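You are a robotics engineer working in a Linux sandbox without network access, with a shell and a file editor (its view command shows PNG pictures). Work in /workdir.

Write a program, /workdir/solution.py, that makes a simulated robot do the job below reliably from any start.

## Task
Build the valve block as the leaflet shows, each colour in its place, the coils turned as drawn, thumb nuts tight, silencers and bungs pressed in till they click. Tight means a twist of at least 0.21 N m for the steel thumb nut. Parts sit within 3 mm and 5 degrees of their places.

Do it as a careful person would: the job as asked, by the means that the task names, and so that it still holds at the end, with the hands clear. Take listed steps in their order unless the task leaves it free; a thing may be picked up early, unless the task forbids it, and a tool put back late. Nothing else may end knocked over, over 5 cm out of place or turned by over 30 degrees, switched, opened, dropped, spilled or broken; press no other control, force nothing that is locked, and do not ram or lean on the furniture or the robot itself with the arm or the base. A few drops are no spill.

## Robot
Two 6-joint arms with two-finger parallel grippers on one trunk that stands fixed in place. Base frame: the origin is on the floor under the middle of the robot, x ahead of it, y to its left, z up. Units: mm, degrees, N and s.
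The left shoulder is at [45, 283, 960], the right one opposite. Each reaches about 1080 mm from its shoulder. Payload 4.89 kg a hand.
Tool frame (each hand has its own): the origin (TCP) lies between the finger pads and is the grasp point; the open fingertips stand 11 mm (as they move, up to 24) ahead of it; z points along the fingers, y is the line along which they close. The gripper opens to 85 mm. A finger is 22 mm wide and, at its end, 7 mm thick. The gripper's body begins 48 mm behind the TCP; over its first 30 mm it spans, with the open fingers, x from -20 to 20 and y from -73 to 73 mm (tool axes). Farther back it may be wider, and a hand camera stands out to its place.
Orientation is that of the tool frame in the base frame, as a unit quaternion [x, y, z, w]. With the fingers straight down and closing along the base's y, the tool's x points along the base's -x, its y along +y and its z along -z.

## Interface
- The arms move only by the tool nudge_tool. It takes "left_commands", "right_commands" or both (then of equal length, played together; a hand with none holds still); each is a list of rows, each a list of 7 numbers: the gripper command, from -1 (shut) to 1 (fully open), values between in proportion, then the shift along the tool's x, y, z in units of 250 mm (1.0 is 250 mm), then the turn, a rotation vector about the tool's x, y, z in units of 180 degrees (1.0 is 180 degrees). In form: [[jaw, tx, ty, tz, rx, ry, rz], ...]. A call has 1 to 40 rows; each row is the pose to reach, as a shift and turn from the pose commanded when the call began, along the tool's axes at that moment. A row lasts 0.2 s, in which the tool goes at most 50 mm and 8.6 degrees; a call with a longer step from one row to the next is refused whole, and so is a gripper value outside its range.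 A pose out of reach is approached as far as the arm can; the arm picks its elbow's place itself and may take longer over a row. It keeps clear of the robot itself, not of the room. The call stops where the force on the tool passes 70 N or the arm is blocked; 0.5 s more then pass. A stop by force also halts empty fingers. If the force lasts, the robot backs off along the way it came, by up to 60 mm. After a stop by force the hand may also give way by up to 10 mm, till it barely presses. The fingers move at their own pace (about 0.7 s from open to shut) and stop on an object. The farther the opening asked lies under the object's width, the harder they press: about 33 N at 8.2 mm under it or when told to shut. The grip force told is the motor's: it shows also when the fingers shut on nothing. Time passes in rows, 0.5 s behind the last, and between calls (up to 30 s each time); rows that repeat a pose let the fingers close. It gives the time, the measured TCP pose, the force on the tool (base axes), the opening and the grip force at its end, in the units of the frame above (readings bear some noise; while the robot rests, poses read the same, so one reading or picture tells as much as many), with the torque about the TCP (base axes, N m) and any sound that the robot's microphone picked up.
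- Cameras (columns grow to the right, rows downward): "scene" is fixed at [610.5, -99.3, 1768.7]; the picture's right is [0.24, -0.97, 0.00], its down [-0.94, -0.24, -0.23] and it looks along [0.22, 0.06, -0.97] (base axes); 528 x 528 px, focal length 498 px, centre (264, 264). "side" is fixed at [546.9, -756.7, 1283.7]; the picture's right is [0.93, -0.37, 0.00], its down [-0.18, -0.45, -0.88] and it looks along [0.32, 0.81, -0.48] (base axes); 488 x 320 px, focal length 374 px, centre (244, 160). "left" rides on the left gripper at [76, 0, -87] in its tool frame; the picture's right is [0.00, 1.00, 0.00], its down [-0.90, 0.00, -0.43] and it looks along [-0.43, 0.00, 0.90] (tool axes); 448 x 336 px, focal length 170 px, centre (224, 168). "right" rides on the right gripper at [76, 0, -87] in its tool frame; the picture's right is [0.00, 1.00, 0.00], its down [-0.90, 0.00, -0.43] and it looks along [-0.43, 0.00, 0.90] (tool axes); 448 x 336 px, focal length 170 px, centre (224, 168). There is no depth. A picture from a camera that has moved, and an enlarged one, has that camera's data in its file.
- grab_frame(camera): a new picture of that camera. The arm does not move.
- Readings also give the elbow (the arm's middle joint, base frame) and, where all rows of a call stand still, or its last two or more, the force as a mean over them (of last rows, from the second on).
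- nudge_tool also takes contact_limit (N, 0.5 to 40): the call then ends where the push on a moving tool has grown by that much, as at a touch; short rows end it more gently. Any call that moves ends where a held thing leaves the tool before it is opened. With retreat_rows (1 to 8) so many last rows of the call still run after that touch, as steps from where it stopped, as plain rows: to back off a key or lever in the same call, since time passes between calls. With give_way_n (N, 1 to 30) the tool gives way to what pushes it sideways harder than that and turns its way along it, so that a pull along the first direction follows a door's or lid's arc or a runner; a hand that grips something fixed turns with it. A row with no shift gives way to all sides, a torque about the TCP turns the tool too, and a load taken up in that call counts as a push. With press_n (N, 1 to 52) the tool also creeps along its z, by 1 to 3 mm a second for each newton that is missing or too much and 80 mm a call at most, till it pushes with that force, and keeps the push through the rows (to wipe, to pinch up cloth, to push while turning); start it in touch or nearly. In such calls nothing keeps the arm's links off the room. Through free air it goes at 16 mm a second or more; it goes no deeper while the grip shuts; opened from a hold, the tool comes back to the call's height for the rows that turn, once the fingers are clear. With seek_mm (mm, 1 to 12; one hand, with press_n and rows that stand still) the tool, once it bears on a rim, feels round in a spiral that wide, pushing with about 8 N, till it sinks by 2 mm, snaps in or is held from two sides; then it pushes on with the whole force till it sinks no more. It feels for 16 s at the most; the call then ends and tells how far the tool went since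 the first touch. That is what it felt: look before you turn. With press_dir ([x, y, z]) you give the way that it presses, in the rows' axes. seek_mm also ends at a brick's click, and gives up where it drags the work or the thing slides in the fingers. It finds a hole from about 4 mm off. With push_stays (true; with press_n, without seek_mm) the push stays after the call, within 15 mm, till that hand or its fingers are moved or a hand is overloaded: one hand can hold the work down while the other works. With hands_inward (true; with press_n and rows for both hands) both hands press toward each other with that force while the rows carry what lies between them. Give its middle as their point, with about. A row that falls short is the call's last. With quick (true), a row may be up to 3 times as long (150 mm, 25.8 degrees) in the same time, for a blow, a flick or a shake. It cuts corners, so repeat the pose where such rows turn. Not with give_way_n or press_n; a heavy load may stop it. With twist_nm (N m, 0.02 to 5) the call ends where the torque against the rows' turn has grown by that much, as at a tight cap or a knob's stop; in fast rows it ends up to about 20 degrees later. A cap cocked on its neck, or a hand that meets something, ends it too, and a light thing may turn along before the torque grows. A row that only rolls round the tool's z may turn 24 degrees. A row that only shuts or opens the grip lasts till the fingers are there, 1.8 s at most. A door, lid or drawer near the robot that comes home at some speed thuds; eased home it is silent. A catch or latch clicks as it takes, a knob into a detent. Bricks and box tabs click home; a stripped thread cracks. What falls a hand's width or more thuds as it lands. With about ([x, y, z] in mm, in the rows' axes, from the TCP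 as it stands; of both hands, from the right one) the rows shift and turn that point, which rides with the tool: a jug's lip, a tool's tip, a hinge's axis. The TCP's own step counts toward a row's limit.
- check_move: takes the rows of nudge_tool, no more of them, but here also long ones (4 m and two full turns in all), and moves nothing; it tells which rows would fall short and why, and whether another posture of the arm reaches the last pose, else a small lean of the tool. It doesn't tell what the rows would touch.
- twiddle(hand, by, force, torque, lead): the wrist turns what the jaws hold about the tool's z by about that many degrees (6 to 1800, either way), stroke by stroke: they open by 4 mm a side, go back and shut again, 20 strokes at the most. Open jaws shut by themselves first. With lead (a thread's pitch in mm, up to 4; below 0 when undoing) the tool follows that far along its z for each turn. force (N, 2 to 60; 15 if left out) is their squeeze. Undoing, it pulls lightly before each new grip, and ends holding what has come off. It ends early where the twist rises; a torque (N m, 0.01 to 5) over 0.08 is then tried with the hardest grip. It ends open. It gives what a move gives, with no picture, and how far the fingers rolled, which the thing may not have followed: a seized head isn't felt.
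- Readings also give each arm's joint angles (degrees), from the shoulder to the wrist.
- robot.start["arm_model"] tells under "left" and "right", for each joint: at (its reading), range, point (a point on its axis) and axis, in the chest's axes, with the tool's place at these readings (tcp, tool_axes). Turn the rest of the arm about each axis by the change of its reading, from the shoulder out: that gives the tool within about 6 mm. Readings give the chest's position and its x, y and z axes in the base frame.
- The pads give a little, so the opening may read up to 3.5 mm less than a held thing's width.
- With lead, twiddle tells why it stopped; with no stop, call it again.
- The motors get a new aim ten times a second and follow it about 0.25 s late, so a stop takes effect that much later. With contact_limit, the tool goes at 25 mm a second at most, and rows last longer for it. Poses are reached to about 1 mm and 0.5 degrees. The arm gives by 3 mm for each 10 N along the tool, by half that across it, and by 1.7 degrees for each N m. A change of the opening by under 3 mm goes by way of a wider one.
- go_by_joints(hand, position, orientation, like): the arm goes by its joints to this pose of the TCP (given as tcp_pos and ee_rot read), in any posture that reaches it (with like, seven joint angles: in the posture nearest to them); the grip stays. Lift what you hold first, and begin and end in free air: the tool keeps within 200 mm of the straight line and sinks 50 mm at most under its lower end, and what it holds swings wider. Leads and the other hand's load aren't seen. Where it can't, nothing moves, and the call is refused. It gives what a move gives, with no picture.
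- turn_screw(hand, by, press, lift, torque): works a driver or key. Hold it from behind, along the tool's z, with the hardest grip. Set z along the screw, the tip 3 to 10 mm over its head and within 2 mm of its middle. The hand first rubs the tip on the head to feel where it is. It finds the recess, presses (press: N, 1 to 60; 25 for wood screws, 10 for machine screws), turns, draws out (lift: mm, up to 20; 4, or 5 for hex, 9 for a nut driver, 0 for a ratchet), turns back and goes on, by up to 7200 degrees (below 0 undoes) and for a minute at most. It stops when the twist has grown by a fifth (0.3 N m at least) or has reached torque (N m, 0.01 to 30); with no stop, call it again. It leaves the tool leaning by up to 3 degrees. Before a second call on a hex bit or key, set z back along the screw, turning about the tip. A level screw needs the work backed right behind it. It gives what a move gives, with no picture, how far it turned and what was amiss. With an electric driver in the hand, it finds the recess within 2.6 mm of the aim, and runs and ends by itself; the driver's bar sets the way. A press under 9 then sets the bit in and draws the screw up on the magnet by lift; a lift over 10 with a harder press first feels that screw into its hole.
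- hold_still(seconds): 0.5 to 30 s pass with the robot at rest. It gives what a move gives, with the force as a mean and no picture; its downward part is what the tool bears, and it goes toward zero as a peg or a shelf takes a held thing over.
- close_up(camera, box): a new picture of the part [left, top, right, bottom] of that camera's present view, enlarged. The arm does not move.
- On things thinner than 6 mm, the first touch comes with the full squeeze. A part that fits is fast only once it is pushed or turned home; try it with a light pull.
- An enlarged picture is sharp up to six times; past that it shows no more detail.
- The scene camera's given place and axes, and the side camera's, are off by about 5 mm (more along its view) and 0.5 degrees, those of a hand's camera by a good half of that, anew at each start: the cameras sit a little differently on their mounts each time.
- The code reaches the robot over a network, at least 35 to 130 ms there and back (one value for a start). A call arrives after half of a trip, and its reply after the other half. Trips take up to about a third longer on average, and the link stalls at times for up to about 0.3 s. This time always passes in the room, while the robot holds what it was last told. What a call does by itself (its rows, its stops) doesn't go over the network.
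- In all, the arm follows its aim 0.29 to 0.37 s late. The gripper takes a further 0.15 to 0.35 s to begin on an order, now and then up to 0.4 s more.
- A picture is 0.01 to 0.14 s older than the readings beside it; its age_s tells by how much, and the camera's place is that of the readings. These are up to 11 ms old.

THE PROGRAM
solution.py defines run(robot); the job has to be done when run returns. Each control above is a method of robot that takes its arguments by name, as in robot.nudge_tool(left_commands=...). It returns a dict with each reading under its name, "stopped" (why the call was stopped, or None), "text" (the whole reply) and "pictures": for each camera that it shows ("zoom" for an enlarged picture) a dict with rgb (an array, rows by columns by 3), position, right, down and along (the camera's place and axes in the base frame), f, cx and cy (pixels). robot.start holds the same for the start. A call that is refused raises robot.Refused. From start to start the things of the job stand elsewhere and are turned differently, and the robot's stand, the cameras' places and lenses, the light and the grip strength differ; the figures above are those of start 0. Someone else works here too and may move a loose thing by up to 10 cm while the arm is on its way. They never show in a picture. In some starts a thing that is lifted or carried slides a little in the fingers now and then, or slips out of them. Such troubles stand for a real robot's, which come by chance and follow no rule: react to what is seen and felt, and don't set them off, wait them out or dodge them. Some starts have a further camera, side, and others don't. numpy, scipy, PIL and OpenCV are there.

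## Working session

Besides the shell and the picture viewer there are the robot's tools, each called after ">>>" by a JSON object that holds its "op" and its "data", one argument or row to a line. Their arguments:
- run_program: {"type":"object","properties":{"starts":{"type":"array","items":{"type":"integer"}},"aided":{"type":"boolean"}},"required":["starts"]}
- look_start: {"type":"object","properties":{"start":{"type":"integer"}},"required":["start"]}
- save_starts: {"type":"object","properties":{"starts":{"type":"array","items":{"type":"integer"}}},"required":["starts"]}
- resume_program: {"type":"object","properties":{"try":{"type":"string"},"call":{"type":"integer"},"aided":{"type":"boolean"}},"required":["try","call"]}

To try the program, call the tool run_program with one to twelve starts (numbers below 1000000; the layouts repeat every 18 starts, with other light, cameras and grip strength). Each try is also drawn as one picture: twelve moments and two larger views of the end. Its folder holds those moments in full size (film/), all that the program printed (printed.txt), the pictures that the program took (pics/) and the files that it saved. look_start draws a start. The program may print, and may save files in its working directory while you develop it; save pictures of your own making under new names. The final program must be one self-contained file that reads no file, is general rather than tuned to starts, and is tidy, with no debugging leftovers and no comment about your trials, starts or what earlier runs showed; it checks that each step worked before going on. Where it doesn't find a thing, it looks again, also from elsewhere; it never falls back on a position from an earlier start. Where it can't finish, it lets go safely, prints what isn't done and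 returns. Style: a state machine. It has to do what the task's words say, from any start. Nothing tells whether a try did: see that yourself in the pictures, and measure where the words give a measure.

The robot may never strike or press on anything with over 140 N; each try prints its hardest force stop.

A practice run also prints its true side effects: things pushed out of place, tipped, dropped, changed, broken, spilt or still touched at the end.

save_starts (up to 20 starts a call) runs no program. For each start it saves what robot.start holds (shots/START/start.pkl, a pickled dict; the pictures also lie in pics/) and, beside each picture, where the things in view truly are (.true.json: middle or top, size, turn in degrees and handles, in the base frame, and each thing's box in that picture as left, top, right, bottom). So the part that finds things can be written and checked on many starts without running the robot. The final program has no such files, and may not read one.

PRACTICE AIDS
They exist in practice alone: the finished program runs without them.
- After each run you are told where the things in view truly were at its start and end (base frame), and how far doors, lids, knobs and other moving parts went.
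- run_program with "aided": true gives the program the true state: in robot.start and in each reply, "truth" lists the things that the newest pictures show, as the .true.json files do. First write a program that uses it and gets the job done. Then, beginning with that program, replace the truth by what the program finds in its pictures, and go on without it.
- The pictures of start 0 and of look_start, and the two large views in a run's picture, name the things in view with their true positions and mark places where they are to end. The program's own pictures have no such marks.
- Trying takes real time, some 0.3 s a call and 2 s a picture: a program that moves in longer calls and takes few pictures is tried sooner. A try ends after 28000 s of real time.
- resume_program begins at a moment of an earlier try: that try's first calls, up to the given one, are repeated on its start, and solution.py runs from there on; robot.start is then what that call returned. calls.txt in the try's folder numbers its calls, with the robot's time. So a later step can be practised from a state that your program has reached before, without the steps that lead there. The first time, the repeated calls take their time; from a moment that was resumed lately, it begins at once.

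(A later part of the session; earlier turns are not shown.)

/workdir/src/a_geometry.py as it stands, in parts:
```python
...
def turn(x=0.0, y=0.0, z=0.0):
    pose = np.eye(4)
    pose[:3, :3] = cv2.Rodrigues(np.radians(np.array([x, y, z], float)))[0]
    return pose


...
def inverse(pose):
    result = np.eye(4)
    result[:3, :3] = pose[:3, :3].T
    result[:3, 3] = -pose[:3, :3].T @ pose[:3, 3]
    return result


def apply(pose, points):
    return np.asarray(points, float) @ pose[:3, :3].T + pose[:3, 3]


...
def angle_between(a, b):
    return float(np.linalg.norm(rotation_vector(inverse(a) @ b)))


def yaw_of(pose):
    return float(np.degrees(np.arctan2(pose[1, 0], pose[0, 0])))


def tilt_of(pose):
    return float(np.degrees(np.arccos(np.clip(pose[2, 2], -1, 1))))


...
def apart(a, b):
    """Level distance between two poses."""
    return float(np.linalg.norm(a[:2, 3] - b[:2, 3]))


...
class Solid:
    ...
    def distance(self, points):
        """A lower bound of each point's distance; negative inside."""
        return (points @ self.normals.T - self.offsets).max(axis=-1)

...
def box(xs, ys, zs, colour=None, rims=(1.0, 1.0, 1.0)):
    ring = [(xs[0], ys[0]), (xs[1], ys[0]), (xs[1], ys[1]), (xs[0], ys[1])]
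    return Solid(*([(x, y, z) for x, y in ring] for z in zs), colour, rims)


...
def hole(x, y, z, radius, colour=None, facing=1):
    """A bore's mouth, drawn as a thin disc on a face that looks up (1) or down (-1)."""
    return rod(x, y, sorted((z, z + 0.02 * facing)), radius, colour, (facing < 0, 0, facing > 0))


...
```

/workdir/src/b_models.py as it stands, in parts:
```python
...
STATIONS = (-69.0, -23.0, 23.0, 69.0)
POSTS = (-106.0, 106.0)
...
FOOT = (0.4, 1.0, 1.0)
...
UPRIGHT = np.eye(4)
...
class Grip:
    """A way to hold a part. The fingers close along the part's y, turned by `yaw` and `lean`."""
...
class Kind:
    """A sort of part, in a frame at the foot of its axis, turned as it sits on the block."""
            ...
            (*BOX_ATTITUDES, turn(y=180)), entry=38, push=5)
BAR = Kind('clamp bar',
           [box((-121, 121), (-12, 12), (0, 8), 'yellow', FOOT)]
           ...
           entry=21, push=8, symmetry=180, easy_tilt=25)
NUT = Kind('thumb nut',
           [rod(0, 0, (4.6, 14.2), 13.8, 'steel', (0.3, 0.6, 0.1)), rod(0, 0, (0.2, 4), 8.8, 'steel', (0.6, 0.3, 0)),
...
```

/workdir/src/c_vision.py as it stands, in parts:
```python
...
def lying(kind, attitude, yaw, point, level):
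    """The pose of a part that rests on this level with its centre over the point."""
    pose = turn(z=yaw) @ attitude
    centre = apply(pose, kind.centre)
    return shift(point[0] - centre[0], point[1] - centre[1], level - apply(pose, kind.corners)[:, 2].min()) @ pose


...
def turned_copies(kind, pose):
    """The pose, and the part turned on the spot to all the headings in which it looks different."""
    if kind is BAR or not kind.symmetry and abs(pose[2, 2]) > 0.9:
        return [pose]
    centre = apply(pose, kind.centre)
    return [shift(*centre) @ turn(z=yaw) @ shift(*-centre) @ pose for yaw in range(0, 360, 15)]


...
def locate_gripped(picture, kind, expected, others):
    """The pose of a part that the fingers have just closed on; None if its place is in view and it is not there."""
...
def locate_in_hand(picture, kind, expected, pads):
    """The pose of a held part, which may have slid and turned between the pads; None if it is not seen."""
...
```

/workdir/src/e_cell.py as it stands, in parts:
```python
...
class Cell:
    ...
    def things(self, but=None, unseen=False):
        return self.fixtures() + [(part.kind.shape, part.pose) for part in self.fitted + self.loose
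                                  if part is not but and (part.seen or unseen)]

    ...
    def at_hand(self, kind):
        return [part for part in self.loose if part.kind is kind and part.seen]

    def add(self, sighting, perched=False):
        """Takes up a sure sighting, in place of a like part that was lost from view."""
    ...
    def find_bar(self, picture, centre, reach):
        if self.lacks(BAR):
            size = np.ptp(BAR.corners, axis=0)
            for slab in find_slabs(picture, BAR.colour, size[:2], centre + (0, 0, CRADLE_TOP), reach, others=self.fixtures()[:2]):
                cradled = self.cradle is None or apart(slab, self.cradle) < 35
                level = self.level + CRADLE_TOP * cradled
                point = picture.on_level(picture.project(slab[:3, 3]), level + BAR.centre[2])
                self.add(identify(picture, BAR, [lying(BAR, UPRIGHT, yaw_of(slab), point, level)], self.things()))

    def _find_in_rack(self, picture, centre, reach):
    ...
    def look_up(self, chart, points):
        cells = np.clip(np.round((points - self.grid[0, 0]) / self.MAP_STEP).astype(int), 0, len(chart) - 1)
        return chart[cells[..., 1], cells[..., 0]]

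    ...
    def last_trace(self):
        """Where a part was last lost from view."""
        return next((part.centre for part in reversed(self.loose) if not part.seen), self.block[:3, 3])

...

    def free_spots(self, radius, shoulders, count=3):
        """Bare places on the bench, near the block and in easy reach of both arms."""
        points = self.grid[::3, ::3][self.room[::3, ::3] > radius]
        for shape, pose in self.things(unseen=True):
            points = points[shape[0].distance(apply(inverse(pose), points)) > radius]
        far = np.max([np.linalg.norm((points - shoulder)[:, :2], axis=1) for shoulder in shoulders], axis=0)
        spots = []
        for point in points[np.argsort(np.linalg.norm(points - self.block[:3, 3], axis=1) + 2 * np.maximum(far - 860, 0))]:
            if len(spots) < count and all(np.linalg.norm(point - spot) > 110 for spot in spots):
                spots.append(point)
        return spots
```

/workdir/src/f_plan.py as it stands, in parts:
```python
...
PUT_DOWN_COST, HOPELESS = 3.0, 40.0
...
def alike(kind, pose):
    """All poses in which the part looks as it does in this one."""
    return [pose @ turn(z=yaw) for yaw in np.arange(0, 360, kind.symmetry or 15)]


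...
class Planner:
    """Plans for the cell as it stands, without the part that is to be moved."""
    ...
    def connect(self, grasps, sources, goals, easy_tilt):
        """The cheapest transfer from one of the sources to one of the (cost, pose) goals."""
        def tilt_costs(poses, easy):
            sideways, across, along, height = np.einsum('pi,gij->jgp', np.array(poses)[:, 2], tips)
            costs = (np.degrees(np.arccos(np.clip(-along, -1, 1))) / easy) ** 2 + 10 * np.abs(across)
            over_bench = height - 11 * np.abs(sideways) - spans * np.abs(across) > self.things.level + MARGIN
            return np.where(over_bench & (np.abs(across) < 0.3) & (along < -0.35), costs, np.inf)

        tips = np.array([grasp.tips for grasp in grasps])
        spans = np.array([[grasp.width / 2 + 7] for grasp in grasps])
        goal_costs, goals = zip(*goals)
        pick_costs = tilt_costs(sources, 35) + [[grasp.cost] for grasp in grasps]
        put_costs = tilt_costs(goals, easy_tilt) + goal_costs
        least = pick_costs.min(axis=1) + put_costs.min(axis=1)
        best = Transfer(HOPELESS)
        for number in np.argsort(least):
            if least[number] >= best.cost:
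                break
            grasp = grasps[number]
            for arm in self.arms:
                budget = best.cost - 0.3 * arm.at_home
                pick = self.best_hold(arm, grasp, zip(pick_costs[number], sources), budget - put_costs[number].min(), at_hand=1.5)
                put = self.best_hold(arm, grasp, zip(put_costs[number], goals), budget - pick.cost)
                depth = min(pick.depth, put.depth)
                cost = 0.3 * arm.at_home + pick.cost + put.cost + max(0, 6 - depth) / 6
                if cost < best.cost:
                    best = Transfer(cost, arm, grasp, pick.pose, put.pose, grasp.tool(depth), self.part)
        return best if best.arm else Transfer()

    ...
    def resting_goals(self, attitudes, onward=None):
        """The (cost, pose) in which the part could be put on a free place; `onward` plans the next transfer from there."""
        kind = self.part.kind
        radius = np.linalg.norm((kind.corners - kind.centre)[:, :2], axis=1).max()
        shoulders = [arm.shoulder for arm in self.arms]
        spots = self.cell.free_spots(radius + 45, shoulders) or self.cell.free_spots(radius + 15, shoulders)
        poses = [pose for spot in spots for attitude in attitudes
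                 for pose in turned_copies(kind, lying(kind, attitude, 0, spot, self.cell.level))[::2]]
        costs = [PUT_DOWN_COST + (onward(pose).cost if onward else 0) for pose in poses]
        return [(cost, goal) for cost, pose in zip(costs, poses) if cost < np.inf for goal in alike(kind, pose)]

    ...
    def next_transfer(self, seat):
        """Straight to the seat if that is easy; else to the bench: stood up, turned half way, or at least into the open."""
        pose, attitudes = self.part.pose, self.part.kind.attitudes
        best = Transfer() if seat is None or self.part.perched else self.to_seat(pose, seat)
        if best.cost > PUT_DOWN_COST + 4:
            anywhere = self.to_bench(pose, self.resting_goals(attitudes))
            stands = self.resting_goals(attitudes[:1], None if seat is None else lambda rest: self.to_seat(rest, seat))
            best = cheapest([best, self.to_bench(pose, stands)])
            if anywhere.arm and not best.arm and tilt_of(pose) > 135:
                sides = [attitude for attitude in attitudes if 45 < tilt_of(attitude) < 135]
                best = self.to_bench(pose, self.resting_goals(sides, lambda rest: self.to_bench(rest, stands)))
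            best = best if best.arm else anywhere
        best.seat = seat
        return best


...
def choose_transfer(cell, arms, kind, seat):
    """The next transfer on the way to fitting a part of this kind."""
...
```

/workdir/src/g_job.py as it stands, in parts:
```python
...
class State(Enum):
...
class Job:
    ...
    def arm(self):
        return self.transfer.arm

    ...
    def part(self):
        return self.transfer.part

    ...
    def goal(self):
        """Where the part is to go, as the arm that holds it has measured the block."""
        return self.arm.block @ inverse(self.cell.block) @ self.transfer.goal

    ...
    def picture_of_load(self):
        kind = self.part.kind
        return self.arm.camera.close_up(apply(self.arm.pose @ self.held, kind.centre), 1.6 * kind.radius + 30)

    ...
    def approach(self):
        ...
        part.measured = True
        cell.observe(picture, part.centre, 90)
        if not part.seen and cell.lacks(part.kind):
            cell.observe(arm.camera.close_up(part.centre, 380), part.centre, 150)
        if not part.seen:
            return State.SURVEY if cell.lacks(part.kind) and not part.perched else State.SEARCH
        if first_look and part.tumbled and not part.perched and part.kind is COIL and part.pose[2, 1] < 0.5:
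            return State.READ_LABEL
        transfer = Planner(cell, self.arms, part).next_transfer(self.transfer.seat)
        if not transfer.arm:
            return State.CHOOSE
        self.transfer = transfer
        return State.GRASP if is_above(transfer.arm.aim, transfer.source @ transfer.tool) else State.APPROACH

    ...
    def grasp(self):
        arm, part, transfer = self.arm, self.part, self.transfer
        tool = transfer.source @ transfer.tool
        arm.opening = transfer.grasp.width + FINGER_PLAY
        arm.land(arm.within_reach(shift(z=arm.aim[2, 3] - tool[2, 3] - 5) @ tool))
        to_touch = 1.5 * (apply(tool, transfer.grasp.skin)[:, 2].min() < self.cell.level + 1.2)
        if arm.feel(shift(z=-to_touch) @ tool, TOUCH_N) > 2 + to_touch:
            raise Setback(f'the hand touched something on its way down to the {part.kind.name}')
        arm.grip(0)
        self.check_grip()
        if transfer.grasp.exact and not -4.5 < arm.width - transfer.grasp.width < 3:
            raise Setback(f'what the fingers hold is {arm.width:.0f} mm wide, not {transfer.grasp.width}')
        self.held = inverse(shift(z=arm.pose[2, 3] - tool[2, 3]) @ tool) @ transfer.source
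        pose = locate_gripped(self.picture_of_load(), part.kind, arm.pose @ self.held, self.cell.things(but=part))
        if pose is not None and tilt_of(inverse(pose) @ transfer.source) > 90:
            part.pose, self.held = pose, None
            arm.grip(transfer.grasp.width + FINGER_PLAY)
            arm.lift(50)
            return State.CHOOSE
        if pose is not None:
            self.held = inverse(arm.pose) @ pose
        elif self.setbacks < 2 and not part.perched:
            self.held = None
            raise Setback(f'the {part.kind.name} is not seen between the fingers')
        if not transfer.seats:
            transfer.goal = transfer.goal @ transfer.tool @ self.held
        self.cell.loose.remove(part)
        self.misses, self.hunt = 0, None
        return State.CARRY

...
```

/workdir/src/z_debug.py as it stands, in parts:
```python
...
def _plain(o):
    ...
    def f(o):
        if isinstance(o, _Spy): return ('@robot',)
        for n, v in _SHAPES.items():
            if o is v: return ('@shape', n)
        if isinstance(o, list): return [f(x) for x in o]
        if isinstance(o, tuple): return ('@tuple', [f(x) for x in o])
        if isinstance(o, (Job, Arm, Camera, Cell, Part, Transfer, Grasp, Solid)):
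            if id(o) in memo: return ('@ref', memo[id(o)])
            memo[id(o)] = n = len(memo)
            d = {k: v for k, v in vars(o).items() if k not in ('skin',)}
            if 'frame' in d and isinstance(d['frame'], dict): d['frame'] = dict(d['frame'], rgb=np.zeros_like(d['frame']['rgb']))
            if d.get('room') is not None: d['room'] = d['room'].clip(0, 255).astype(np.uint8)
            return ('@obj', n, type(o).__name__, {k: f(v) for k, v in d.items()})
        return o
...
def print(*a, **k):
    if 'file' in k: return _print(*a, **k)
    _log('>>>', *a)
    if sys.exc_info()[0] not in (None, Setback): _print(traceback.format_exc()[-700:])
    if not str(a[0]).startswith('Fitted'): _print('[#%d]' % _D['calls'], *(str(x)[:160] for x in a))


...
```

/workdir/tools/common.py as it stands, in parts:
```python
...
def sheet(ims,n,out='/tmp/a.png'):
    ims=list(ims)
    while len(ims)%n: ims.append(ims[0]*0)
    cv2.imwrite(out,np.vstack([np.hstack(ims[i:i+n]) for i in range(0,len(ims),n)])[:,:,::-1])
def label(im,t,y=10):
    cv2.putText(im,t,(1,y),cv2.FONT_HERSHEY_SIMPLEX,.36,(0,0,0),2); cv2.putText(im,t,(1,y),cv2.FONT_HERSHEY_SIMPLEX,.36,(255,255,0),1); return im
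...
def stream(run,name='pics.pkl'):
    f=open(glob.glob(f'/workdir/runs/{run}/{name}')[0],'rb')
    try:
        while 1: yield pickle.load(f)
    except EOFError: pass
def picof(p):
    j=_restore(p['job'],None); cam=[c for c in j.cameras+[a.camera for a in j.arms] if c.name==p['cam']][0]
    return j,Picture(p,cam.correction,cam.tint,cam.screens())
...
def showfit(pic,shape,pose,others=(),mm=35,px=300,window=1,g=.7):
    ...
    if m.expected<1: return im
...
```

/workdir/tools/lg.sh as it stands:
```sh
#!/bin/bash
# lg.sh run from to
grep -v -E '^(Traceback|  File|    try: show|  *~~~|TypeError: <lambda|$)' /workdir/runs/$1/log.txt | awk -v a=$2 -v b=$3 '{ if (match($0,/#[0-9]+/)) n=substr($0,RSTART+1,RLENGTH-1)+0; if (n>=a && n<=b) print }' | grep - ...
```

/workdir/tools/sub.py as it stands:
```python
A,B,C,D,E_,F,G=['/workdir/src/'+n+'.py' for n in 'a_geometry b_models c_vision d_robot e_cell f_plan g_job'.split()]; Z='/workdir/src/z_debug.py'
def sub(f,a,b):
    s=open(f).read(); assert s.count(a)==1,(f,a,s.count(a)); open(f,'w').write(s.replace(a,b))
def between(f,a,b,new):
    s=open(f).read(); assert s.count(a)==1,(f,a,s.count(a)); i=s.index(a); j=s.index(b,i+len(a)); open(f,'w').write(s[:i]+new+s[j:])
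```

>>> {"op": "run_program", "data": {
  "starts": [78,81,87,100],
  "aided": true
}}

```text
start 78: the program ran to its end; ended at 1258 s after 613 calls; force stops 0; side effects: none; picture: runs/016_start78/film.png
truly, at the start (base frame, mm): red air valve middle [805.0, 386.0, 774.0], turned -1.0 degrees; solenoid coil middle [796.0, -209.0, 753.0], turned 7.0 degrees; blue air valve middle [685.0, 87.0, 774.0], turned 125.0 degrees; solenoid coil middle [682.0, -199.0, 753.0], turned 2.0 degrees; blue air valve middle [921.0, -18.0, 774.0], turned 61.0 degrees; solenoid coil middle [829.0, -275.0, 753.0], turned 37.0 degrees; green air valve middle [713.0, -135.0, 774.0], turned 172.0 degrees; solenoid coil middle [898.0, -305.0, 753.0], turned -14.0 degrees; yellow clamp bar middle [943.0, -240.0, 758.0], turned -90.0 degrees; steel thumb nut middle [965.0, -426.0, 747.0], turned 50.0 degrees; steel thumb nut middle [1022.0, -221.0, 747.0], turned -42.0 degrees; bronze silencer middle [953.0, 319.0, 764.0], turned -90.0 degrees; bronze silencer middle [953.0, 273.0, 764.0], turned -90.0 degrees; orange port bung middle [953.0, 227.0, 758.0], turned -90.0 degrees; orange port bung middle [953.0, 181.0, 758.0], turned -90.0 degrees
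truly, at the end (base frame, mm): red air valve middle [833.0, 70.0, 804.0], turned -90.0 degrees; solenoid coil middle [847.0, 24.0, 813.0], turned -91.0 degrees; blue air valve middle [833.0, 23.0, 804.0], turned -89.0 degrees; solenoid coil middle [847.0, 70.0, 813.0], turned -91.0 degrees; blue air valve middle [833.0, -23.0, 804.0], turned -90.0 degrees; solenoid coil middle [720.0, 104.0, 753.0], turned 12.0 degrees; green air valve middle [833.0, -69.0, 804.0], turned -89.0 degrees; solenoid coil middle [846.0, -22.0, 813.0], turned -90.0 degrees; yellow clamp bar middle [943.0, -240.0, 758.0], turned -90.0 degrees; steel thumb nut middle [965.0, -426.0, 747.0], turned 50.0 degrees; steel thumb nut middle [1022.0, -221.0, 747.0], turned -42.0 degrees; bronze silencer middle [953.0, 319.0, 764.0], turned -90.0 degrees; bronze silencer middle [953.0, 273.0, 764.0], turned -90.0 degrees; orange port bung middle [953.0, 227.0, 758.0], turned -90.0 degrees; orange port bung middle [953.0, 181.0, 758.0], turned -90.0 degrees
on.py", line 1699, in rescue_transfer
    last = max(number for number, (kind, _) in enumerate(steps) if kind is part.kind)
ValueError: max() iterable argument is empty

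[#613] CHOOSE: max() iterable argument is empty
", line 1791, in advance
    return getattr(self, state.name.lower())()
           ~~~~~~~~~~~~~~~~~~~~~~~~~~~~~~~~~^^
  File "solution.py", line 2005, in choose
    self.transfer = choose_transfer(self.cell, self.arms, kind, seat)
                    ~~~~~~~~~~~~~~~^^^^^^^^^^^^^^^^^^^^^^^^^^^^^^^^^^
  File "solution.py", line 1712, in choose_transfer
    transfer = rescue_transfer(cell, arms) or cheapest(Planner(cell, arms, part).next_transfer(seat) for part in parts)
               ~~~~~~~~~~~~~~~^^^^^^^^^^^^
  File "solution.py", line 1699, in rescue_transfer
    last = max(number for number, (kind, _) in enumerate(steps) if kind is part.kind)
ValueError: max() iterable argument is empty

[#613] CHOOSE: max() iterable argument is empty
", line 1791, in advance
    return getattr(self, state.name.lower())()
           ~~~~~~~~~~~~~~~~~~~~~~~~~~~~~~~~~^^
  File "solution.py", line 2005, in choose
    self.transfer = choose_transfer(self.cell, self.arms, kind, seat)
                    ~~~~~~~~~~~~~~~^^^^^^^^^^^^^^^^^^^^^^^^^^^^^^^^^^
  File "solution.py", line 1712, in choose_transfer
    transfer = rescue_transfer(cell, arms) or cheapest(Planner(cell, arms, part).next_transfer(seat) for part in parts)
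               ~~~~~~~~~~~~~~~^^^^^^^^^^^^
  File "solution.py", line 1699, in rescue_transfer
    last = max(number for number, (kind, _) in enumerate(steps) if kind is part.kind)
ValueError: max() iterable argument is empty

[#613] CHOOSE: max() iterable argument is empty
", line 1791, in advance
    return getattr(self, state.name.lower())()
           ~~~~~~~~~~~~~~~~~~~~~~~~~~~~~~~~~^^
  File "solution.py", line 2005, in choose
    self.transfer = choose_transfer(self.cell, self.arms, kind, seat)
                    ~~~~~~~~~~~~~~~^^^^^^^^^^^^^^^^^^^^^^^^^^^^^^^^^^
  File "solution.py", line 1712, in choose_transfer
    transfer = rescue_transfer(cell, arms) or cheapest(Planner(cell, arms, part).next_transfer(seat) for part in parts)
               ~~~~~~~~~~~~~~~^^^^^^^^^^^^
  File "solution.py", line 1699, in rescue_transfer
    last = max(number for number, (kind, _) in enumerate(steps) if kind is part.kind)
ValueError: max() iterable argument is empty

[#613] CHOOSE: max() iterable argument is empty
[#613] fitted 8 t 1257.7 real 1798

start 81: the program ran to its end; ended at 1126 s after 573 calls; force stops 0; side effects: none; picture: runs/016_start81/film.png
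truly, at the start (base frame, mm): red air valve middle [1067.0, 251.0, 774.0], turned -118.0 degrees; solenoid coil middle [732.0, -358.0, 753.0], turned -2.0 degrees; blue air valve middle [759.0, 288.0, 774.0], turned -165.0 degrees; solenoid coil middle [936.0, 66.0, 753.0], turned 121.0 degrees; blue air valve middle [692.0, 66.0, 774.0], turned -110.0 degrees; solenoid coil middle [790.0, -200.0, 753.0], turned 82.0 degrees; green air valve middle [760.0, 421.0, 774.0], turned 33.0 degrees; solenoid coil middle [874.0, -441.0, 753.0], turned 158.0 degrees; yellow clamp bar middle [943.0, -240.0, 758.0], turned -90.0 degrees; steel thumb nut middle [830.0, -336.0, 747.0], turned 61.0 degrees; steel thumb nut middle [814.0, -254.0, 747.0], turned -171.0 degrees; bronze silencer middle [953.0, 319.0, 764.0], turned -90.0 degrees; bronze silencer middle [953.0, 273.0, 764.0], turned -90.0 degrees; orange port bung middle [953.0, 227.0, 758.0], turned -90.0 degrees; orange port bung middle [953.0, 181.0, 758.0], turned -90.0 degrees; blue plug middle [820.0, -523.0, 763.0], turned 90.0 degrees
truly, at the end (base frame, mm): red air valve middle [833.0, 69.0, 804.0], turned -90.0 degrees; solenoid coil middle [846.0, 23.0, 813.0], turned -90.0 degrees; blue air valve middle [833.0, 23.0, 804.0], turned -90.0 degrees; solenoid coil middle [846.0, -22.0, 813.0], turned -90.0 degrees; blue air valve middle [833.0, -23.0, 804.0], turned -90.0 degrees; solenoid coil middle [846.0, -69.0, 813.0], turned -90.0 degrees; green air valve middle [833.0, -69.0, 804.0], turned -90.0 degrees; solenoid coil middle [846.0, 68.0, 813.0], turned -90.0 degrees; yellow clamp bar middle [898.0, -178.0, 752.0], turned -95.0 degrees; steel thumb nut middle [830.0, -336.0, 747.0], turned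 61.0 degrees; steel thumb nut middle [814.0, -254.0, 747.0], turned -171.0 degrees; bronze silencer middle [953.0, 319.0, 764.0], turned -90.0 degrees; bronze silencer middle [953.0, 273.0, 764.0], turned -90.0 degrees; orange port bung middle [953.0, 227.0, 758.0], turned -90.0 degrees; orange port bung middle [953.0, 181.0, 758.0], turned -90.0 degrees; valve block leaflet middle [1151.0, -33.0, 873.0], turned -93.0 degrees
[#144] DROP valve [-104. -136.   33.] t0 from [-100. -130.   85.]
[#223] DROP valve [-213.  -60.   13.] t90 from [-208.   -6.   55.]
[#322] DROP coil [  79. -126.   12.] t90 from [  78. -135.   57.]
[#465] DROP coil [  40. -120.   12.] t0 from [  44. -132.   58.]
[#521] DROP bar [177.  58.  11.] t90 from [180.  84. 129.]
lose_up(point, span)
           ~~~~~~~~~~~~~~~~~~~^^^^^^^^^^^^^
  File "solution.py", line 1010, in close_up
    reply = self.robot.close_up(camera=self.name, box=np.r_[corner, np.minimum(corner + extent, size)].tolist())
  File "solution.py", line 2291, in call
    p.update(cam=k['camera'], truth=r.get('truth'), n=n, state=_D.get('state'), job=_plain(j) if j else None)
                                                                                    ~~~~~~^^^
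  File "solution.py", line 2256, in _plain
    return zlib.compress(pickle.dumps(f(o)))
                         ~~~~~~~~~~~~^^^^^^
_pickle.PicklingError: Can't pickle <class '<run_path>.Hunt'>: import of module '<run_path>' failed

[#573] SEARCH: Can't pickle <class '<run_path>.Hunt'>: import of module '<run_path>' failed
Traceback (most recent call last):
  File "solution.py", line 2347, in run
    with open('states.pkl', 'ab') as f: pickle.dump((state.name, _D['calls'], _plain(job)), f)
                                                                              ~~~~~~^^^^^
  File "solution.py", line 2256, in _plain
    return zlib.compress(pickle.dumps(f(o)))
                         ~~~~~~~~~~~~^^^^^^
_pickle.PicklingError: Can't pickle <class '<run_path>.Hunt'>: import of module '<run_path>' failed

start 87: the program ran to its end; ended at 2001 s after 895 calls; force stops 0; side effects: none; picture: runs/016_start87/film.png
truly, at the start (base frame, mm): red air valve middle [812.0, 317.0, 774.0], turned -41.0 degrees; solenoid coil middle [833.0, -531.0, 753.0], turned 101.0 degrees; blue air valve middle [726.0, -171.0, 774.0], turned 131.0 degrees; solenoid coil middle [768.0, -381.0, 753.0], turned 100.0 degrees; blue air valve middle [939.0, -146.0, 774.0], turned 65.0 degrees; solenoid coil middle [731.0, -262.0, 753.0], turned 99.0 degrees; green air valve middle [772.0, 87.0, 774.0], turned -86.0 degrees; solenoid coil middle [837.0, -478.0, 753.0], turned 0.0 degrees; yellow clamp bar middle [943.0, -340.0, 758.0], turned -90.0 degrees; steel thumb nut middle [870.0, -317.0, 747.0], turned 109.0 degrees; steel thumb nut middle [766.0, -446.0, 747.0], turned 93.0 degrees; bronze silencer middle [953.0, 219.0, 764.0], turned -90.0 degrees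; bronze silencer middle [953.0, 173.0, 764.0], turned -90.0 degrees; orange port bung middle [953.0, 127.0, 758.0], turned -90.0 degrees; orange port bung middle [953.0, 81.0, 758.0], turned -90.0 degrees
truly, at the end (base frame, mm): red air valve middle [833.0, -31.0, 804.0], turned -90.0 degrees; solenoid coil middle [846.0, -77.0, 813.0], turned -90.0 degrees; blue air valve middle [833.0, -123.0, 804.0], turned -89.0 degrees; solenoid coil middle [846.0, -170.0, 813.0], turned -90.0 degrees; blue air valve middle [833.0, -77.0, 804.0], turned -90.0 degrees; solenoid coil middle [846.0, -31.0, 813.0], turned -90.0 degrees; green air valve middle [833.0, -169.0, 804.0], turned -90.0 degrees; solenoid coil middle [846.0, -123.0, 813.0], turned -90.0 degrees; yellow clamp bar middle [841.0, -99.0, 830.0], turned -90.0 degrees; steel thumb nut middle [840.0, 6.0, 842.0], turned 12.0 degrees; steel thumb nut middle [840.0, -206.0, 842.0], turned -7.0 degrees; bronze silencer middle [780.0, -22.0, 779.0], turned -37.0 degrees; bronze silencer middle [780.0, -178.0, 779.0], turned 120.0 degrees; orange port bung middle [780.0, -126.0, 773.0], turned -65.0 degrees; orange port bung middle [780.0, -74.0, 772.0], turned -89.0 degrees
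[#93] DROP valve [28. 78. 33.] t0 from [25. 71. 78.]
[#185] DROP valve [ -31. -150.   33.] t0 from [ -31. -143.   74.]
[#260] DROP coil [252. -62.  12.] t90 from [271. -79.  57.]
[#355] DROP coil [  35. -191.   20.] t90 from [  58. -112.   87.]
[#374] GRASP: the coil is not in the fingers
[#498] DROP bar [219.  84.   6.] t180 from [199.  92. 168.]
[#585] DROP nut [ 175. -123.    6.] t0 from [ 178. -124.   54.]
[#632] DROP nut [258. -10.   6.] t0 from [249. -17.  54.]
[#680] DROP silencer [-257.  -63.   19.] t0 from [-258.  -64.   66.]
[#724] DROP silencer [-157.  -53.   19.] t0 from [-159.  -57.   96.]
[#769] DROP bung [-246.   -7.    6.] t90 from [-224.  -23.   69.]
[#832] DROP bung [  28. -183.    6.] t90 from [ -27. -102.  114.]
[#895] fitted 15 t 2000.7 real 2869

start 100: the program ran to its end; ended at 895 s after 496 calls; force stops 0; side effects: none; picture: runs/016_start100/film.png
truly, at the start (base frame, mm): red air valve middle [551.0, 155.0, 774.0], turned 122.0 degrees; solenoid coil middle [904.0, -485.0, 753.0], turned -124.0 degrees; blue air valve middle [626.0, -90.0, 774.0], turned 74.0 degrees; solenoid coil middle [755.0, -402.0, 753.0], turned -90.0 degrees; blue air valve middle [561.0, -12.0, 774.0], turned -93.0 degrees; solenoid coil middle [1046.0, -392.0, 753.0], turned -104.0 degrees; green air valve middle [856.0, -76.0, 774.0], turned 22.0 degrees; solenoid coil middle [736.0, -289.0, 753.0], turned 37.0 degrees; yellow clamp bar middle [1049.0, -281.0, 758.0], turned -45.0 degrees; steel thumb nut middle [946.0, -106.0, 747.0], turned -54.0 degrees; steel thumb nut middle [956.0, -541.0, 747.0], turned -65.0 degrees; bronze silencer middle [660.0, 122.0, 764.0], turned -45.0 degrees; bronze silencer middle [693.0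, 89.0, 764.0], turned -45.0 degrees; orange port bung middle [725.0, 57.0, 758.0], turned -45.0 degrees; orange port bung middle [758.0, 24.0, 758.0], turned -45.0 degrees
truly, at the end (base frame, mm): red air valve middle [752.0, -140.0, 804.0], turned -45.0 degrees; solenoid coil middle [794.0, -163.0, 813.0], turned -45.0 degrees; blue air valve middle [785.0, -172.0, 804.0], turned -44.0 degrees; solenoid coil middle [761.0, -130.0, 813.0], turned -46.0 degrees; blue air valve middle [817.0, -205.0, 804.0], turned -45.0 degrees; solenoid coil middle [826.0, -195.0, 813.0], turned -45.0 degrees; green air valve middle [850.0, -237.0, 804.0], turned -45.0 degrees; solenoid coil middle [859.0, -228.0, 813.0], turned -45.0 degrees; yellow clamp bar middle [1008.0, -215.0, 752.0], turned -20.0 degrees; steel thumb nut middle [946.0, -106.0, 747.0], turned -54.0 degrees; steel thumb nut middle [956.0, -541.0, 747.0], turned -65.0 degrees; bronze silencer middle [660.0, 122.0, 764.0], turned -45.0 degrees; bronze silencer middle [693.0, 89.0, 764.0], turned -45.0 degrees; orange port bung middle [725.0, 57.0, 758.0], turned -45.0 degrees; orange port bung middle [758.0, 24.0, 758.0], turned -45.0 degrees; valve block leaflet middle [948.0, 108.0, 873.0], turned -42.0 degrees
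[#94] DROP valve [ -68. -146.   34.] t0 from [ -74. -144.   56.]
[#166] DROP valve [106.  84.  14.] t90 from [ 70.  80. 139.]
[#277] DROP coil [-175. -126.   13.] t90 from [-104.  -77.  137.]
[#395] DROP coil [-313. -133.   13.] t0 from [-308. -133.   56.]
[#448] DROP bar [164. 121.  12.] t49 from [ 81. 121. 100.]
lose_up(point, span)
           ~~~~~~~~~~~~~~~~~~~^^^^^^^^^^^^^
  File "solution.py", line 1010, in close_up
    reply = self.robot.close_up(camera=self.name, box=np.r_[corner, np.minimum(corner + extent, size)].tolist())
  File "solution.py", line 2291, in call
    p.update(cam=k['camera'], truth=r.get('truth'), n=n, state=_D.get('state'), job=_plain(j) if j else None)
                                                                                    ~~~~~~^^^
  File "solution.py", line 2256, in _plain
    return zlib.compress(pickle.dumps(f(o)))
                         ~~~~~~~~~~~~^^^^^^
_pickle.PicklingError: Can't pickle <class '<run_path>.Hunt'>: import of module '<run_path>' failed

[#496] SEARCH: Can't pickle <class '<run_path>.Hunt'>: import of module '<run_path>' failed
Traceback (most recent call last):
  File "solution.py", line 2347, in run
    with open('states.pkl', 'ab') as f: pickle.dump((state.name, _D['calls'], _plain(job)), f)
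                                                                              ~~~~~~^^^^^
  File "solution.py", line 2256, in _plain
    return zlib.compress(pickle.dumps(f(o)))
                         ~~~~~~~~~~~~^^^^^^
_pickle.PicklingError: Can't pickle <class '<run_path>.Hunt'>: import of module '<run_path>' failed
```

```bash
cd /workdir; sed -i 's/(Job, Arm, Camera, Cell, Part, Transfer, Grasp, Solid)/(Job, Arm, Camera, Cell, Part, Transfer, Grasp, Solid, Hunt)/; s/traceback.format_exc()\[-700:\]/traceback.format_exc()[-300:]/' src/z_debug.py; grep -n ">>>" runs/016_start78/log.txt | cut -c1-120 | head -22;  bash tools/lg.sh 016_start78 380 560 150 | grep -E "== (GRASP|SEARCH|READ)|label|>>>|gripped|truth|nudge . 1 " | head -60
```

```text
141:>>> Fitted: red valve
165:>>> DROP valve [ -19. -126.   33.] t0 from [ -11. -122.   70.]
225:>>> Fitted: blue valve
271:>>> Fitted: blue valve
296:>>> DROP valve [ -3. -99.  25.] t67 from [  17. -135.   57.]
324:>>> GRASP: the green valve is not seen between the fingers
350:>>> GRASP: the green valve is not seen between the fingers
450:>>> CARRY: the right arm stopped short: stopped in row 16 (right hand): the held thing left the tool; the commanded 
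520:>>> Fitted: green valve
563:>>> Fitted: coil
586:>>> real the right arm stopped short: stopped in row 5 (right hand): the held thing left the tool; the commanded pos
588:>>> DROP coil [297. -37.  12.] t90 from [244. -39.  87.]
647:>>> Fitted: coil
691:>>> Fitted: coil
766:>>> DROP coil [-104. -120.   12.] t90 from [-110. -107.   86.]
1002:>>> APPROACH: the hand does not get at the coil
1013:>>> APPROACH: the hand does not get at the coil
1021:>>> APPROACH: the hand does not get at the coil
1029:>>> APPROACH: the hand does not get at the coil
1031:>>> SKIP coil
1033:>>> CHOOSE: max() iterable argument is empty
1037:>>> CHOOSE: max() iterable argument is empty
 #380 nudge r 1 t749 [846.3,21.5,828.0] F [-0.9,0.6,-0.2] w 51.1 
 #382 nudge r 1 t752 [847.0,22.2,874.4] F [-0.7,-0.5,-0.5] w 51.1 
 truth [847.0,24.0,813.0] -91.0 0 [800.0,826.0]
>>> Fitted: coil
 truth [898.0,-305.0,753.0] -14.0 0 [740.0,766.0]
== GRASP #388 t762 real 1236 coil right w42 tilt 0/0 cost 0.6 [ 895.9 -310.2 740.6] [839.4 -22.8 800.7] [-0. 6. 28.2]
 #391 nudge r 1 t772 [898.2,-304.8,769.2] F [0.1,-0.8,0.6] w 41.9 
 truth [898.0,-304.0,753.0] -14.0 0 [740.0,766.0]
 gripped [-0.5 0.4 -0. -0. 0. 0.5] share 0.96
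 truth [845.0,-23.0,881.0] -90.0 0 [868.0,894.0]
 truth [845.0,-23.0,856.0] -90.0 0 [843.0,869.0]
 truth [846.0,-22.0,856.0] -90.0 0 [843.0,869.0]
 #404 nudge r 1 t792 [846.2,-22.5,828.4] F [-0.5,0.7,0.7] w 51.3 
 #406 nudge r 1 t794 [846.9,-24.7,874.9] F [0.0,-0.1,-0.7] w 51.3 
 truth [846.0,-22.0,813.0] -90.0 0 [800.0,826.0]
>>> Fitted: coil
 truth [802.0,-297.0,753.0] 166.0 90 [740.0,766.0]
== READ_LABEL #412 t804 real 1293
 truth [802.0,-297.0,753.0] 166.0 90 [740.0,766.0]
 label -0.70
 #420 nudge r 1 t827 [792.0,-306.9,891.6] F [0.2,-0.2,-0.2] w 51.3 
 truth [802.0,-297.0,753.0] 166.0 90 [740.0,766.0]
== GRASP #423 t830 real 1322 coil right w42 tilt 45/45 cost 7.5 [ 814.6 -292.2 753.5] [669.4 190.2 740.6] [12.9 6. 25.9]
 #426 nudge r 1 t841 [791.1,-305.0,766.4] F [-0.5,-0.2,-0.4] w 42.2 
 truth [801.0,-296.0,753.0] 127.0 90 [740.0,766.0]
 gripped [-0. -0.7 -1.1 -3.5 0. 0. ] share 0.72
 truth [667.0,185.0,884.0] 150.0 0 [871.0,898.0]
 #437 nudge r 1 t862 [655.5,190.9,766.9] F [-0.1,-0.6,-0.8] w 51.0 
 truth [667.0,184.0,753.0] 150.0 0 [740.0,766.0]
== GRASP #444 t876 real 1381 coil right w42 tilt 0/0 cost 0.0 [669.7 189.6 740.6] [839.3 -68.8 800.7] [ 0. 6. 28.2]
 #447 nudge r 1 t886 [665.8,184.1,768.2] F [0.0,-0.4,0.5] w 42.1 
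 truth [667.0,184.0,753.0] 150.0 0 [740.0,766.0]
 gripped [-1.1 0.2 0. -0. -0. -0.6] share 0.96
 #451 nudge r 1 t892 [732.7,110.6,826.5] F [-0.4,-0.6,0.3] w 66.8 
 #453 nudge r 1 t895 [732.7,110.7,826.5] F [-1.2,0.3,0.2] w 0.1 
>>> DROP coil [-104. -120. 12.] t90 from [-110. -107. 86.]
 #456 nudge r 1 t899 [732.6,110.7,826.2] F [-0.3,0.7,-0.4] w 51.2 
 truth [720.0,104.0,753.0] 12.0 90 [740.0,766.0]
== READ_LABEL #465 t918 real 1429
 truth [846.0,-22.0,813.0] -90.0 0 [800.0,826.0]
 label 0.62
 truth [720.0,104.0,753.0] 12.0 90 [740.0,766.0]
 truth [720.0,104.0,753.0] 12.0 90 [740.0,766.0]
 truth [720.0,104.0,753.0] 12.0 90 [740.0,766.0]
 truth [720.0,104.0,753.0] 12.0 90 [740.0,766.0]
 truth [720.0,104.0,753.0] 12.0 90 [740.0,766.0]
 truth [720.0,104.0,753.0] 12.0 90 [740.0,766.0]
 truth [720.0,104.0,753.0] 12.0 90 [740.0,766.0]
 truth [720.0,104.0,753.0] 12.0 90 [740.0,766.0]
 truth [720.0,104.0,753.0] 12.0 90 [740.0,766.0]
 truth [720.0,104.0,753.0] 12.0 90 [740.0,766.0]
 truth [720.0,104.0,753.0] 12.0 90 [740.0,766.0]
 truth [720.0,104.0,753.0] 12.0 90 [740.0,766.0]
 truth [720.0,104.0,753.0] 12.0 90 [740.0,766.0]
 truth [720.0,104.0,753.0] 12.0 90 [740.0,766.0]
 truth [720.0,104.0,753.0] 12.0 90 [740.0,766.0]
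 truth [720.0,104.0,753.0] 12.0 90 [740.0,766.0]
```

```bash
cd /workdir; bash tools/lg.sh 016_start78 460 500 170 | grep -E "==|see" | head -24; echo; bash tools/lg.sh 016_start78 168 260 170 | grep -E "== GRASP|>>>|see|gripped|nudge . 1 |truth" | head -36
```

```text
 see coil [725.2 102.3 753.5] 74.8 tilt 90 0.79 0.81 True
== CHOOSE #461 t908 real 1417
== APPROACH #461 t908 real 1420 coil left w46 tilt 47/45 cost 22.4 [721.8 89.8 753.5] [684.4 205.2 740.6] [-19.5 10.7 25.3]
 see coil [725.7 101.8 753.5] 73.3 tilt 90 0.72 0.72 True
== READ_LABEL #465 t918 real 1429
 see coil [724.7 101.7 753.5] 74.9 tilt 90 0.96 0.92 True
== CHOOSE #472 t934 real 1444
== APPROACH #472 t934 real 1447 coil left w46 tilt 47/45 cost 21.9 [721.3 89.1 753.5] [684.4 205.2 740.6] [-19.5 10.7 25.3]
 see coil [725.9 102. 753.5] 73.3 tilt 90 0.74 0.67 True
== APPROACH #479 t952 real 1466 coil left w42 tilt 15/15 cost 7.8 [722.2 89.5 753.5] [684.4 218.2 753.5] [-18.6 6. 8. ]
 see coil [725. 102.8 753.5] 75.3 tilt 90 0.93 0.85 True
== APPROACH #484 t962 real 1478 coil left w46 tilt 47/45 cost 22.1 [721.7 90.3 753.5] [684.4 205.2 740.6] [-19.5 10.7 25.3]
 see coil [725.9 102.5 753.5] 74.9 tilt 90 0.74 0.72 True
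== APPROACH #489 t974 real 1490 coil left w42 tilt 15/15 cost 7.8 [722.5 90. 753.5] [684.4 218.2 753.5] [-18.6 6. 8. ]
 see coil [724.7 102.4 753.5] 75.3 tilt 90 0.92 0.89 True
== APPROACH #494 t985 real 1501 coil left w46 tilt 47/45 cost 21.9 [721.4 89.9 753.5] [684.4 205.2 740.6] [-19.5 10.7 25.3]
 see coil [725.6 102. 753.5] 73.7 tilt 90 0.73 0.70 True
== APPROACH #499 t994 real 1512 coil left w42 tilt 8/8 cost 7.1 [722. 89.5 753.5] [677.9 -31.1 753.5] [-16.1 6. 10.9]

 truth [713.0,-135.0,774.0] 172.0 0 [740.0,808.0]
 see green valve [ 713. -134.8 755.7] 171.3 tilt 0 0.98 0.89 True
 see coil [ 681.7 -205. 753.6] 2.1 tilt 0 0.83 0.90 True
== GRASP #171 t322 real 549 green valve right w50 tilt 0/0 cost 0.0 [ 712. -141.7 740.7] [839.3 -68.8 770.7] [ 0. -7. 25.9]
 #174 nudge r 1 t332 [712.7,-134.4,767.3] F [-0.7,-0.9,-0.3] w 49.9 
 truth [713.0,-134.0,774.0] 172.0 0 [740.0,808.0]
 gripped [-1. 0.2 0. 0. 0. 0.4] share 0.92
 #178 nudge r 1 t338 [704.7,-16.6,797.2] F [-0.1,-0.6,-0.4] w 74.9 
 #180 nudge r 1 t342 [704.7,-16.6,797.3] F [0.1,-0.3,-0.1] w 0.0 
>>> DROP valve [ -3. -99. 25.] t67 from [ 17. -135. 57.]
 #183 nudge r 1 t345 [704.7,-16.6,797.3] F [0.5,0.4,-0.5] w 59.4 
 see green valve [721. -12.8 754.7] 25.9 tilt 90 0.78 0.50 True
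 #189 nudge l 1 t363 [723.6,-11.9,887.2] F [-0.2,0.0,-0.9] w 58.8 
 truth [740.0,3.0,766.0] -151.0 67 [740.0,792.0]
 see green valve [723.1 -5.3 754.7] 30.6 tilt 90 0.82 0.51 True
== GRASP #194 t367 real 606 green valve left w50 tilt 0/0 cost 3.5 [706.6 -6.9 754.7] [655.8 180.7 754.7] [-9.9 -7. 19. ]
 #197 nudge l 1 t379 [726.4,-3.6,765.6] F [-1.0,0.1,2.6] w 49.9 
 truth [739.0,4.0,766.0] -150.0 67 [740.0,792.0]
 gripped NONE
>>> GRASP: the green valve is not seen between the fingers
 #199 nudge l 1 t381 [726.3,-3.5,765.4] F [-1.2,0.0,-0.6] w 59.8 
 see green valve [720.6 -7.5 754.7] -151.0 tilt 90 0.92 0.57 True
 truth [739.0,4.0,766.0] -150.0 67 [740.0,792.0]
 see green valve [722.4 -6. 754.7] -150.5 tilt 90 0.81 0.61 True
== GRASP #209 t402 real 643 green valve left w50 tilt 0/0 cost 3.0 [712.8 -19.5 754.7] [652.9 191.6 754.7] [ 9.9 -7. 19. ]
 #212 nudge l 1 t413 [725.6,-4.0,764.7] F [0.2,0.4,-0.6] w 49.9 
 truth [739.0,4.0,766.0] -151.0 67 [740.0,792.0]
 gripped NONE
>>> GRASP: the green valve is not seen between the fingers
 #214 nudge l 1 t415 [725.6,-4.0,764.7] F [-0.3,0.2,0.1] w 59.5 
 see green valve [720.6 -7.4 754.7] -150.8 tilt 90 0.91 0.54 True
 truth [739.0,4.0,766.0] -150.0 67 [740.0,792.0]
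 see green valve [722.4 -6.2 754.7] -150.9 tilt 90 0.83 0.64 True
== GRASP #224 t437 real 684 green valve left w50 tilt 0/0 cost 3.0 [712.7 -19.6 754.7] [652.9 191.6 754.7] [ 9.9 -7. 19. ]
 #227 nudge l 1 t448 [725.7,-4.0,763.9] F [-1.9,-0.4,0.3] w 49.9 
 truth [739.0,4.0,766.0] -151.0 67 [740.0,792.0]
```

```bash
cd /workdir; cat > /tmp/p.py <<'E'
exec(open('/workdir/tools/sub.py').read())
sub(G,"""        transfer = Planner(cell, self.arms, part).next_transfer(self.transfer.seat)
""","""        planned = self.transfer.source
        source = min(alike(part.kind, part.pose), key=lambda pose: angle_between(pose, planned))
        if not first_look and apart(source, planned) < 4 and angle_between(source, planned) < 9:
            self.transfer.source = source
            return State.GRASP
        transfer = Planner(cell, self.arms, part).next_transfer(self.transfer.seat)
""")
sub(G,"""        pose = locate_gripped(self.picture_of_load(), part.kind, arm.pose @ self.held, self.cell.things(but=part))
""","""        picture = self.picture_of_load()
        pose = locate_gripped(picture, part.kind, arm.pose @ self.held, self.cell.things(but=part))
        if pose is None and part.tumbled:
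            pose = locate_in_hand(picture, part.kind, arm.pose @ self.held, self.pads)
""")
between(B,"BAR = Kind(","NUT = Kind",'''BAR_SHAPE = ([box((-121, 121), (-12, 12), (0, 8), 'yellow', FOOT)]
             + [hole(x, 0, 8, 5.9) for x in STATIONS] + [hole(x, 0, 8, 4.8) for x in POSTS])
BAR = Kind('clamp bar', BAR_SHAPE, 'yellow',
           [Grip(24, (x, 0, 3.2), cost=abs(x) / 12) for x in range(-88, 89, 8)]
           + [Grip(round(np.ptp(BAR_SHAPE[0].corners @ turn(x=lean)[:3, 1])), (x, 0, 4), 0, lean, 4 + abs(x) / 12, False)
              for x in range(-72, 73, 24) for lean in range(15, 180, 15)],
           (UPRIGHT, turn(x=90), turn(x=-90)), entry=21, push=8, symmetry=180, easy_tilt=25)
BAR_FALLS_FLAT = tuple(turn(x=roll) for roll in (0, 30, -30, 60, -60))
''')
sub(F,"""        pose, attitudes = self.part.pose, self.part.kind.attitudes
""","""        pose, attitudes = self.part.pose, BAR_FALLS_FLAT if self.part.kind is BAR else self.part.kind.attitudes
""")
sub(F,"(np.abs(across) < 0.3)","(np.abs(across) < most_lean)")
sub(F,"""        tips = np.array([grasp.tips for grasp in grasps])
""","""        most_lean = 0.55 if self.part.kind is BAR else 0.3
        tips = np.array([grasp.tips for grasp in grasps])
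""")
between(F,"        radius = np.linalg.norm((kind.corners - kind.centre)","        costs = [PUT_DOWN_COST",'''        radius = min(35, np.linalg.norm((kind.corners - kind.centre)[:, :2], axis=1).max())
        shoulders, length = [arm.shoulder for arm in self.arms], 200 * (kind is BAR)
        spots = self.cell.free_spots(radius + 45, length, shoulders) or self.cell.free_spots(radius + 15, length, shoulders)
        poses = [pose for spot in spots for attitude in attitudes
                 for pose in turned_copies(kind, lying(kind, attitude, yaw_of(self.cell.block), spot, self.cell.level))[::2]]
''')
between(E_,"    def free_spots(","        far = np.max(",'''    def free_spots(self, radius, length, shoulders, count=3):
        """Bare places near the block and in easy reach of both arms: round, or drawn out by `length` alongside it."""
        points = self.grid[::3, ::3].reshape(-1, 3)
        for offset in np.outer(np.unique(np.linspace(-length / 2, length / 2, 5)), self.block[:3, 0]):
            points = points[self.look_up(self.room, points + offset) > radius]
            for shape, pose in self.things(unseen=True):
                points = points[shape[0].distance(apply(inverse(pose), points + offset)) > radius]
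''')
sub(E_,"""                self.add(identify(picture, BAR, [lying(BAR, UPRIGHT, yaw_of(slab), point, level)], self.things()))
""","""                guesses = [lying(BAR, attitude, yaw_of(slab), point, level) for attitude in BAR.attitudes[:1 if self.cradle is None else 3]]
                self.add(identify(picture, BAR, guesses, self.things()))
""")
sub(F,"last = max(number for number, (kind, _) in enumerate(steps) if kind is part.kind)","last = max((number for number, (kind, _) in enumerate(steps) if kind is part.kind), default=0)")
E
python /tmp/p.py; cat > /tmp/t.py <<'E'
exec(open('/workdir/tools/common.py').read())
ims=[]; _id=identify
def identify(pic,kind,g,oth,*a):
    s=_id(pic,kind,g,oth,*a)
    if kind is BAR:
        print('  ',p['n'],p['cam'],apply(inverse(j.cell.block),s.centre),'tilt %.0f %.2f %.2f'%(tilt_of(s.pose),s.colours,s.edges))
        ims.append(label(showfit(pic,kind.shape,s.pose,oth,mm=135,px=400),'%d t%.0f %.2f %.2f'%(p['n'],tilt_of(s.pose),s.colours,s.edges)))
    return s
for run,n in (('016_start81',524),('016_start100',451),('016_start87',501)):
    for p in stream(run):
        if p['n']>=n and p['state']=='SURVEY':
            j,pic=picof(p); j.cell.find_bar(pic,np.r_[j.cell.last_trace()[:2],740],180)
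            if j.cell.at_hand(BAR):
                t0=time.time(); t=choose_transfer(j.cell,j.arms,*j.due)
                print(t.arm.name,t.grasp.width,t.cost,t.seats,apply(inverse(j.cell.block),t.goal[:3,3]),tilt_of(t.goal),180-tilt_of(t.source@t.tool),180-tilt_of(t.goal@t.tool),time.time()-t0)
            break
sheet(ims,3)
E
python /tmp/t.py
```

```text
   527 scene [130.81 223.49   4.  ] tilt 0 0.00 0.00
   454 scene [165.44 119.27  12.  ] tilt 90 0.87 0.51
right 14 16.513794056095236 False [-148.52 -137.78   10.39] 59.99999999999999 21.090581178999173 21.090581178999088 0.7700483798980713
   503 scene [219.81  79.82  18.  ] tilt 0 0.99 0.87
right 24 5.46666666666672 True [ 0.  0. 86.] 0.0 0.0 0.0 0.2958030700683594
```

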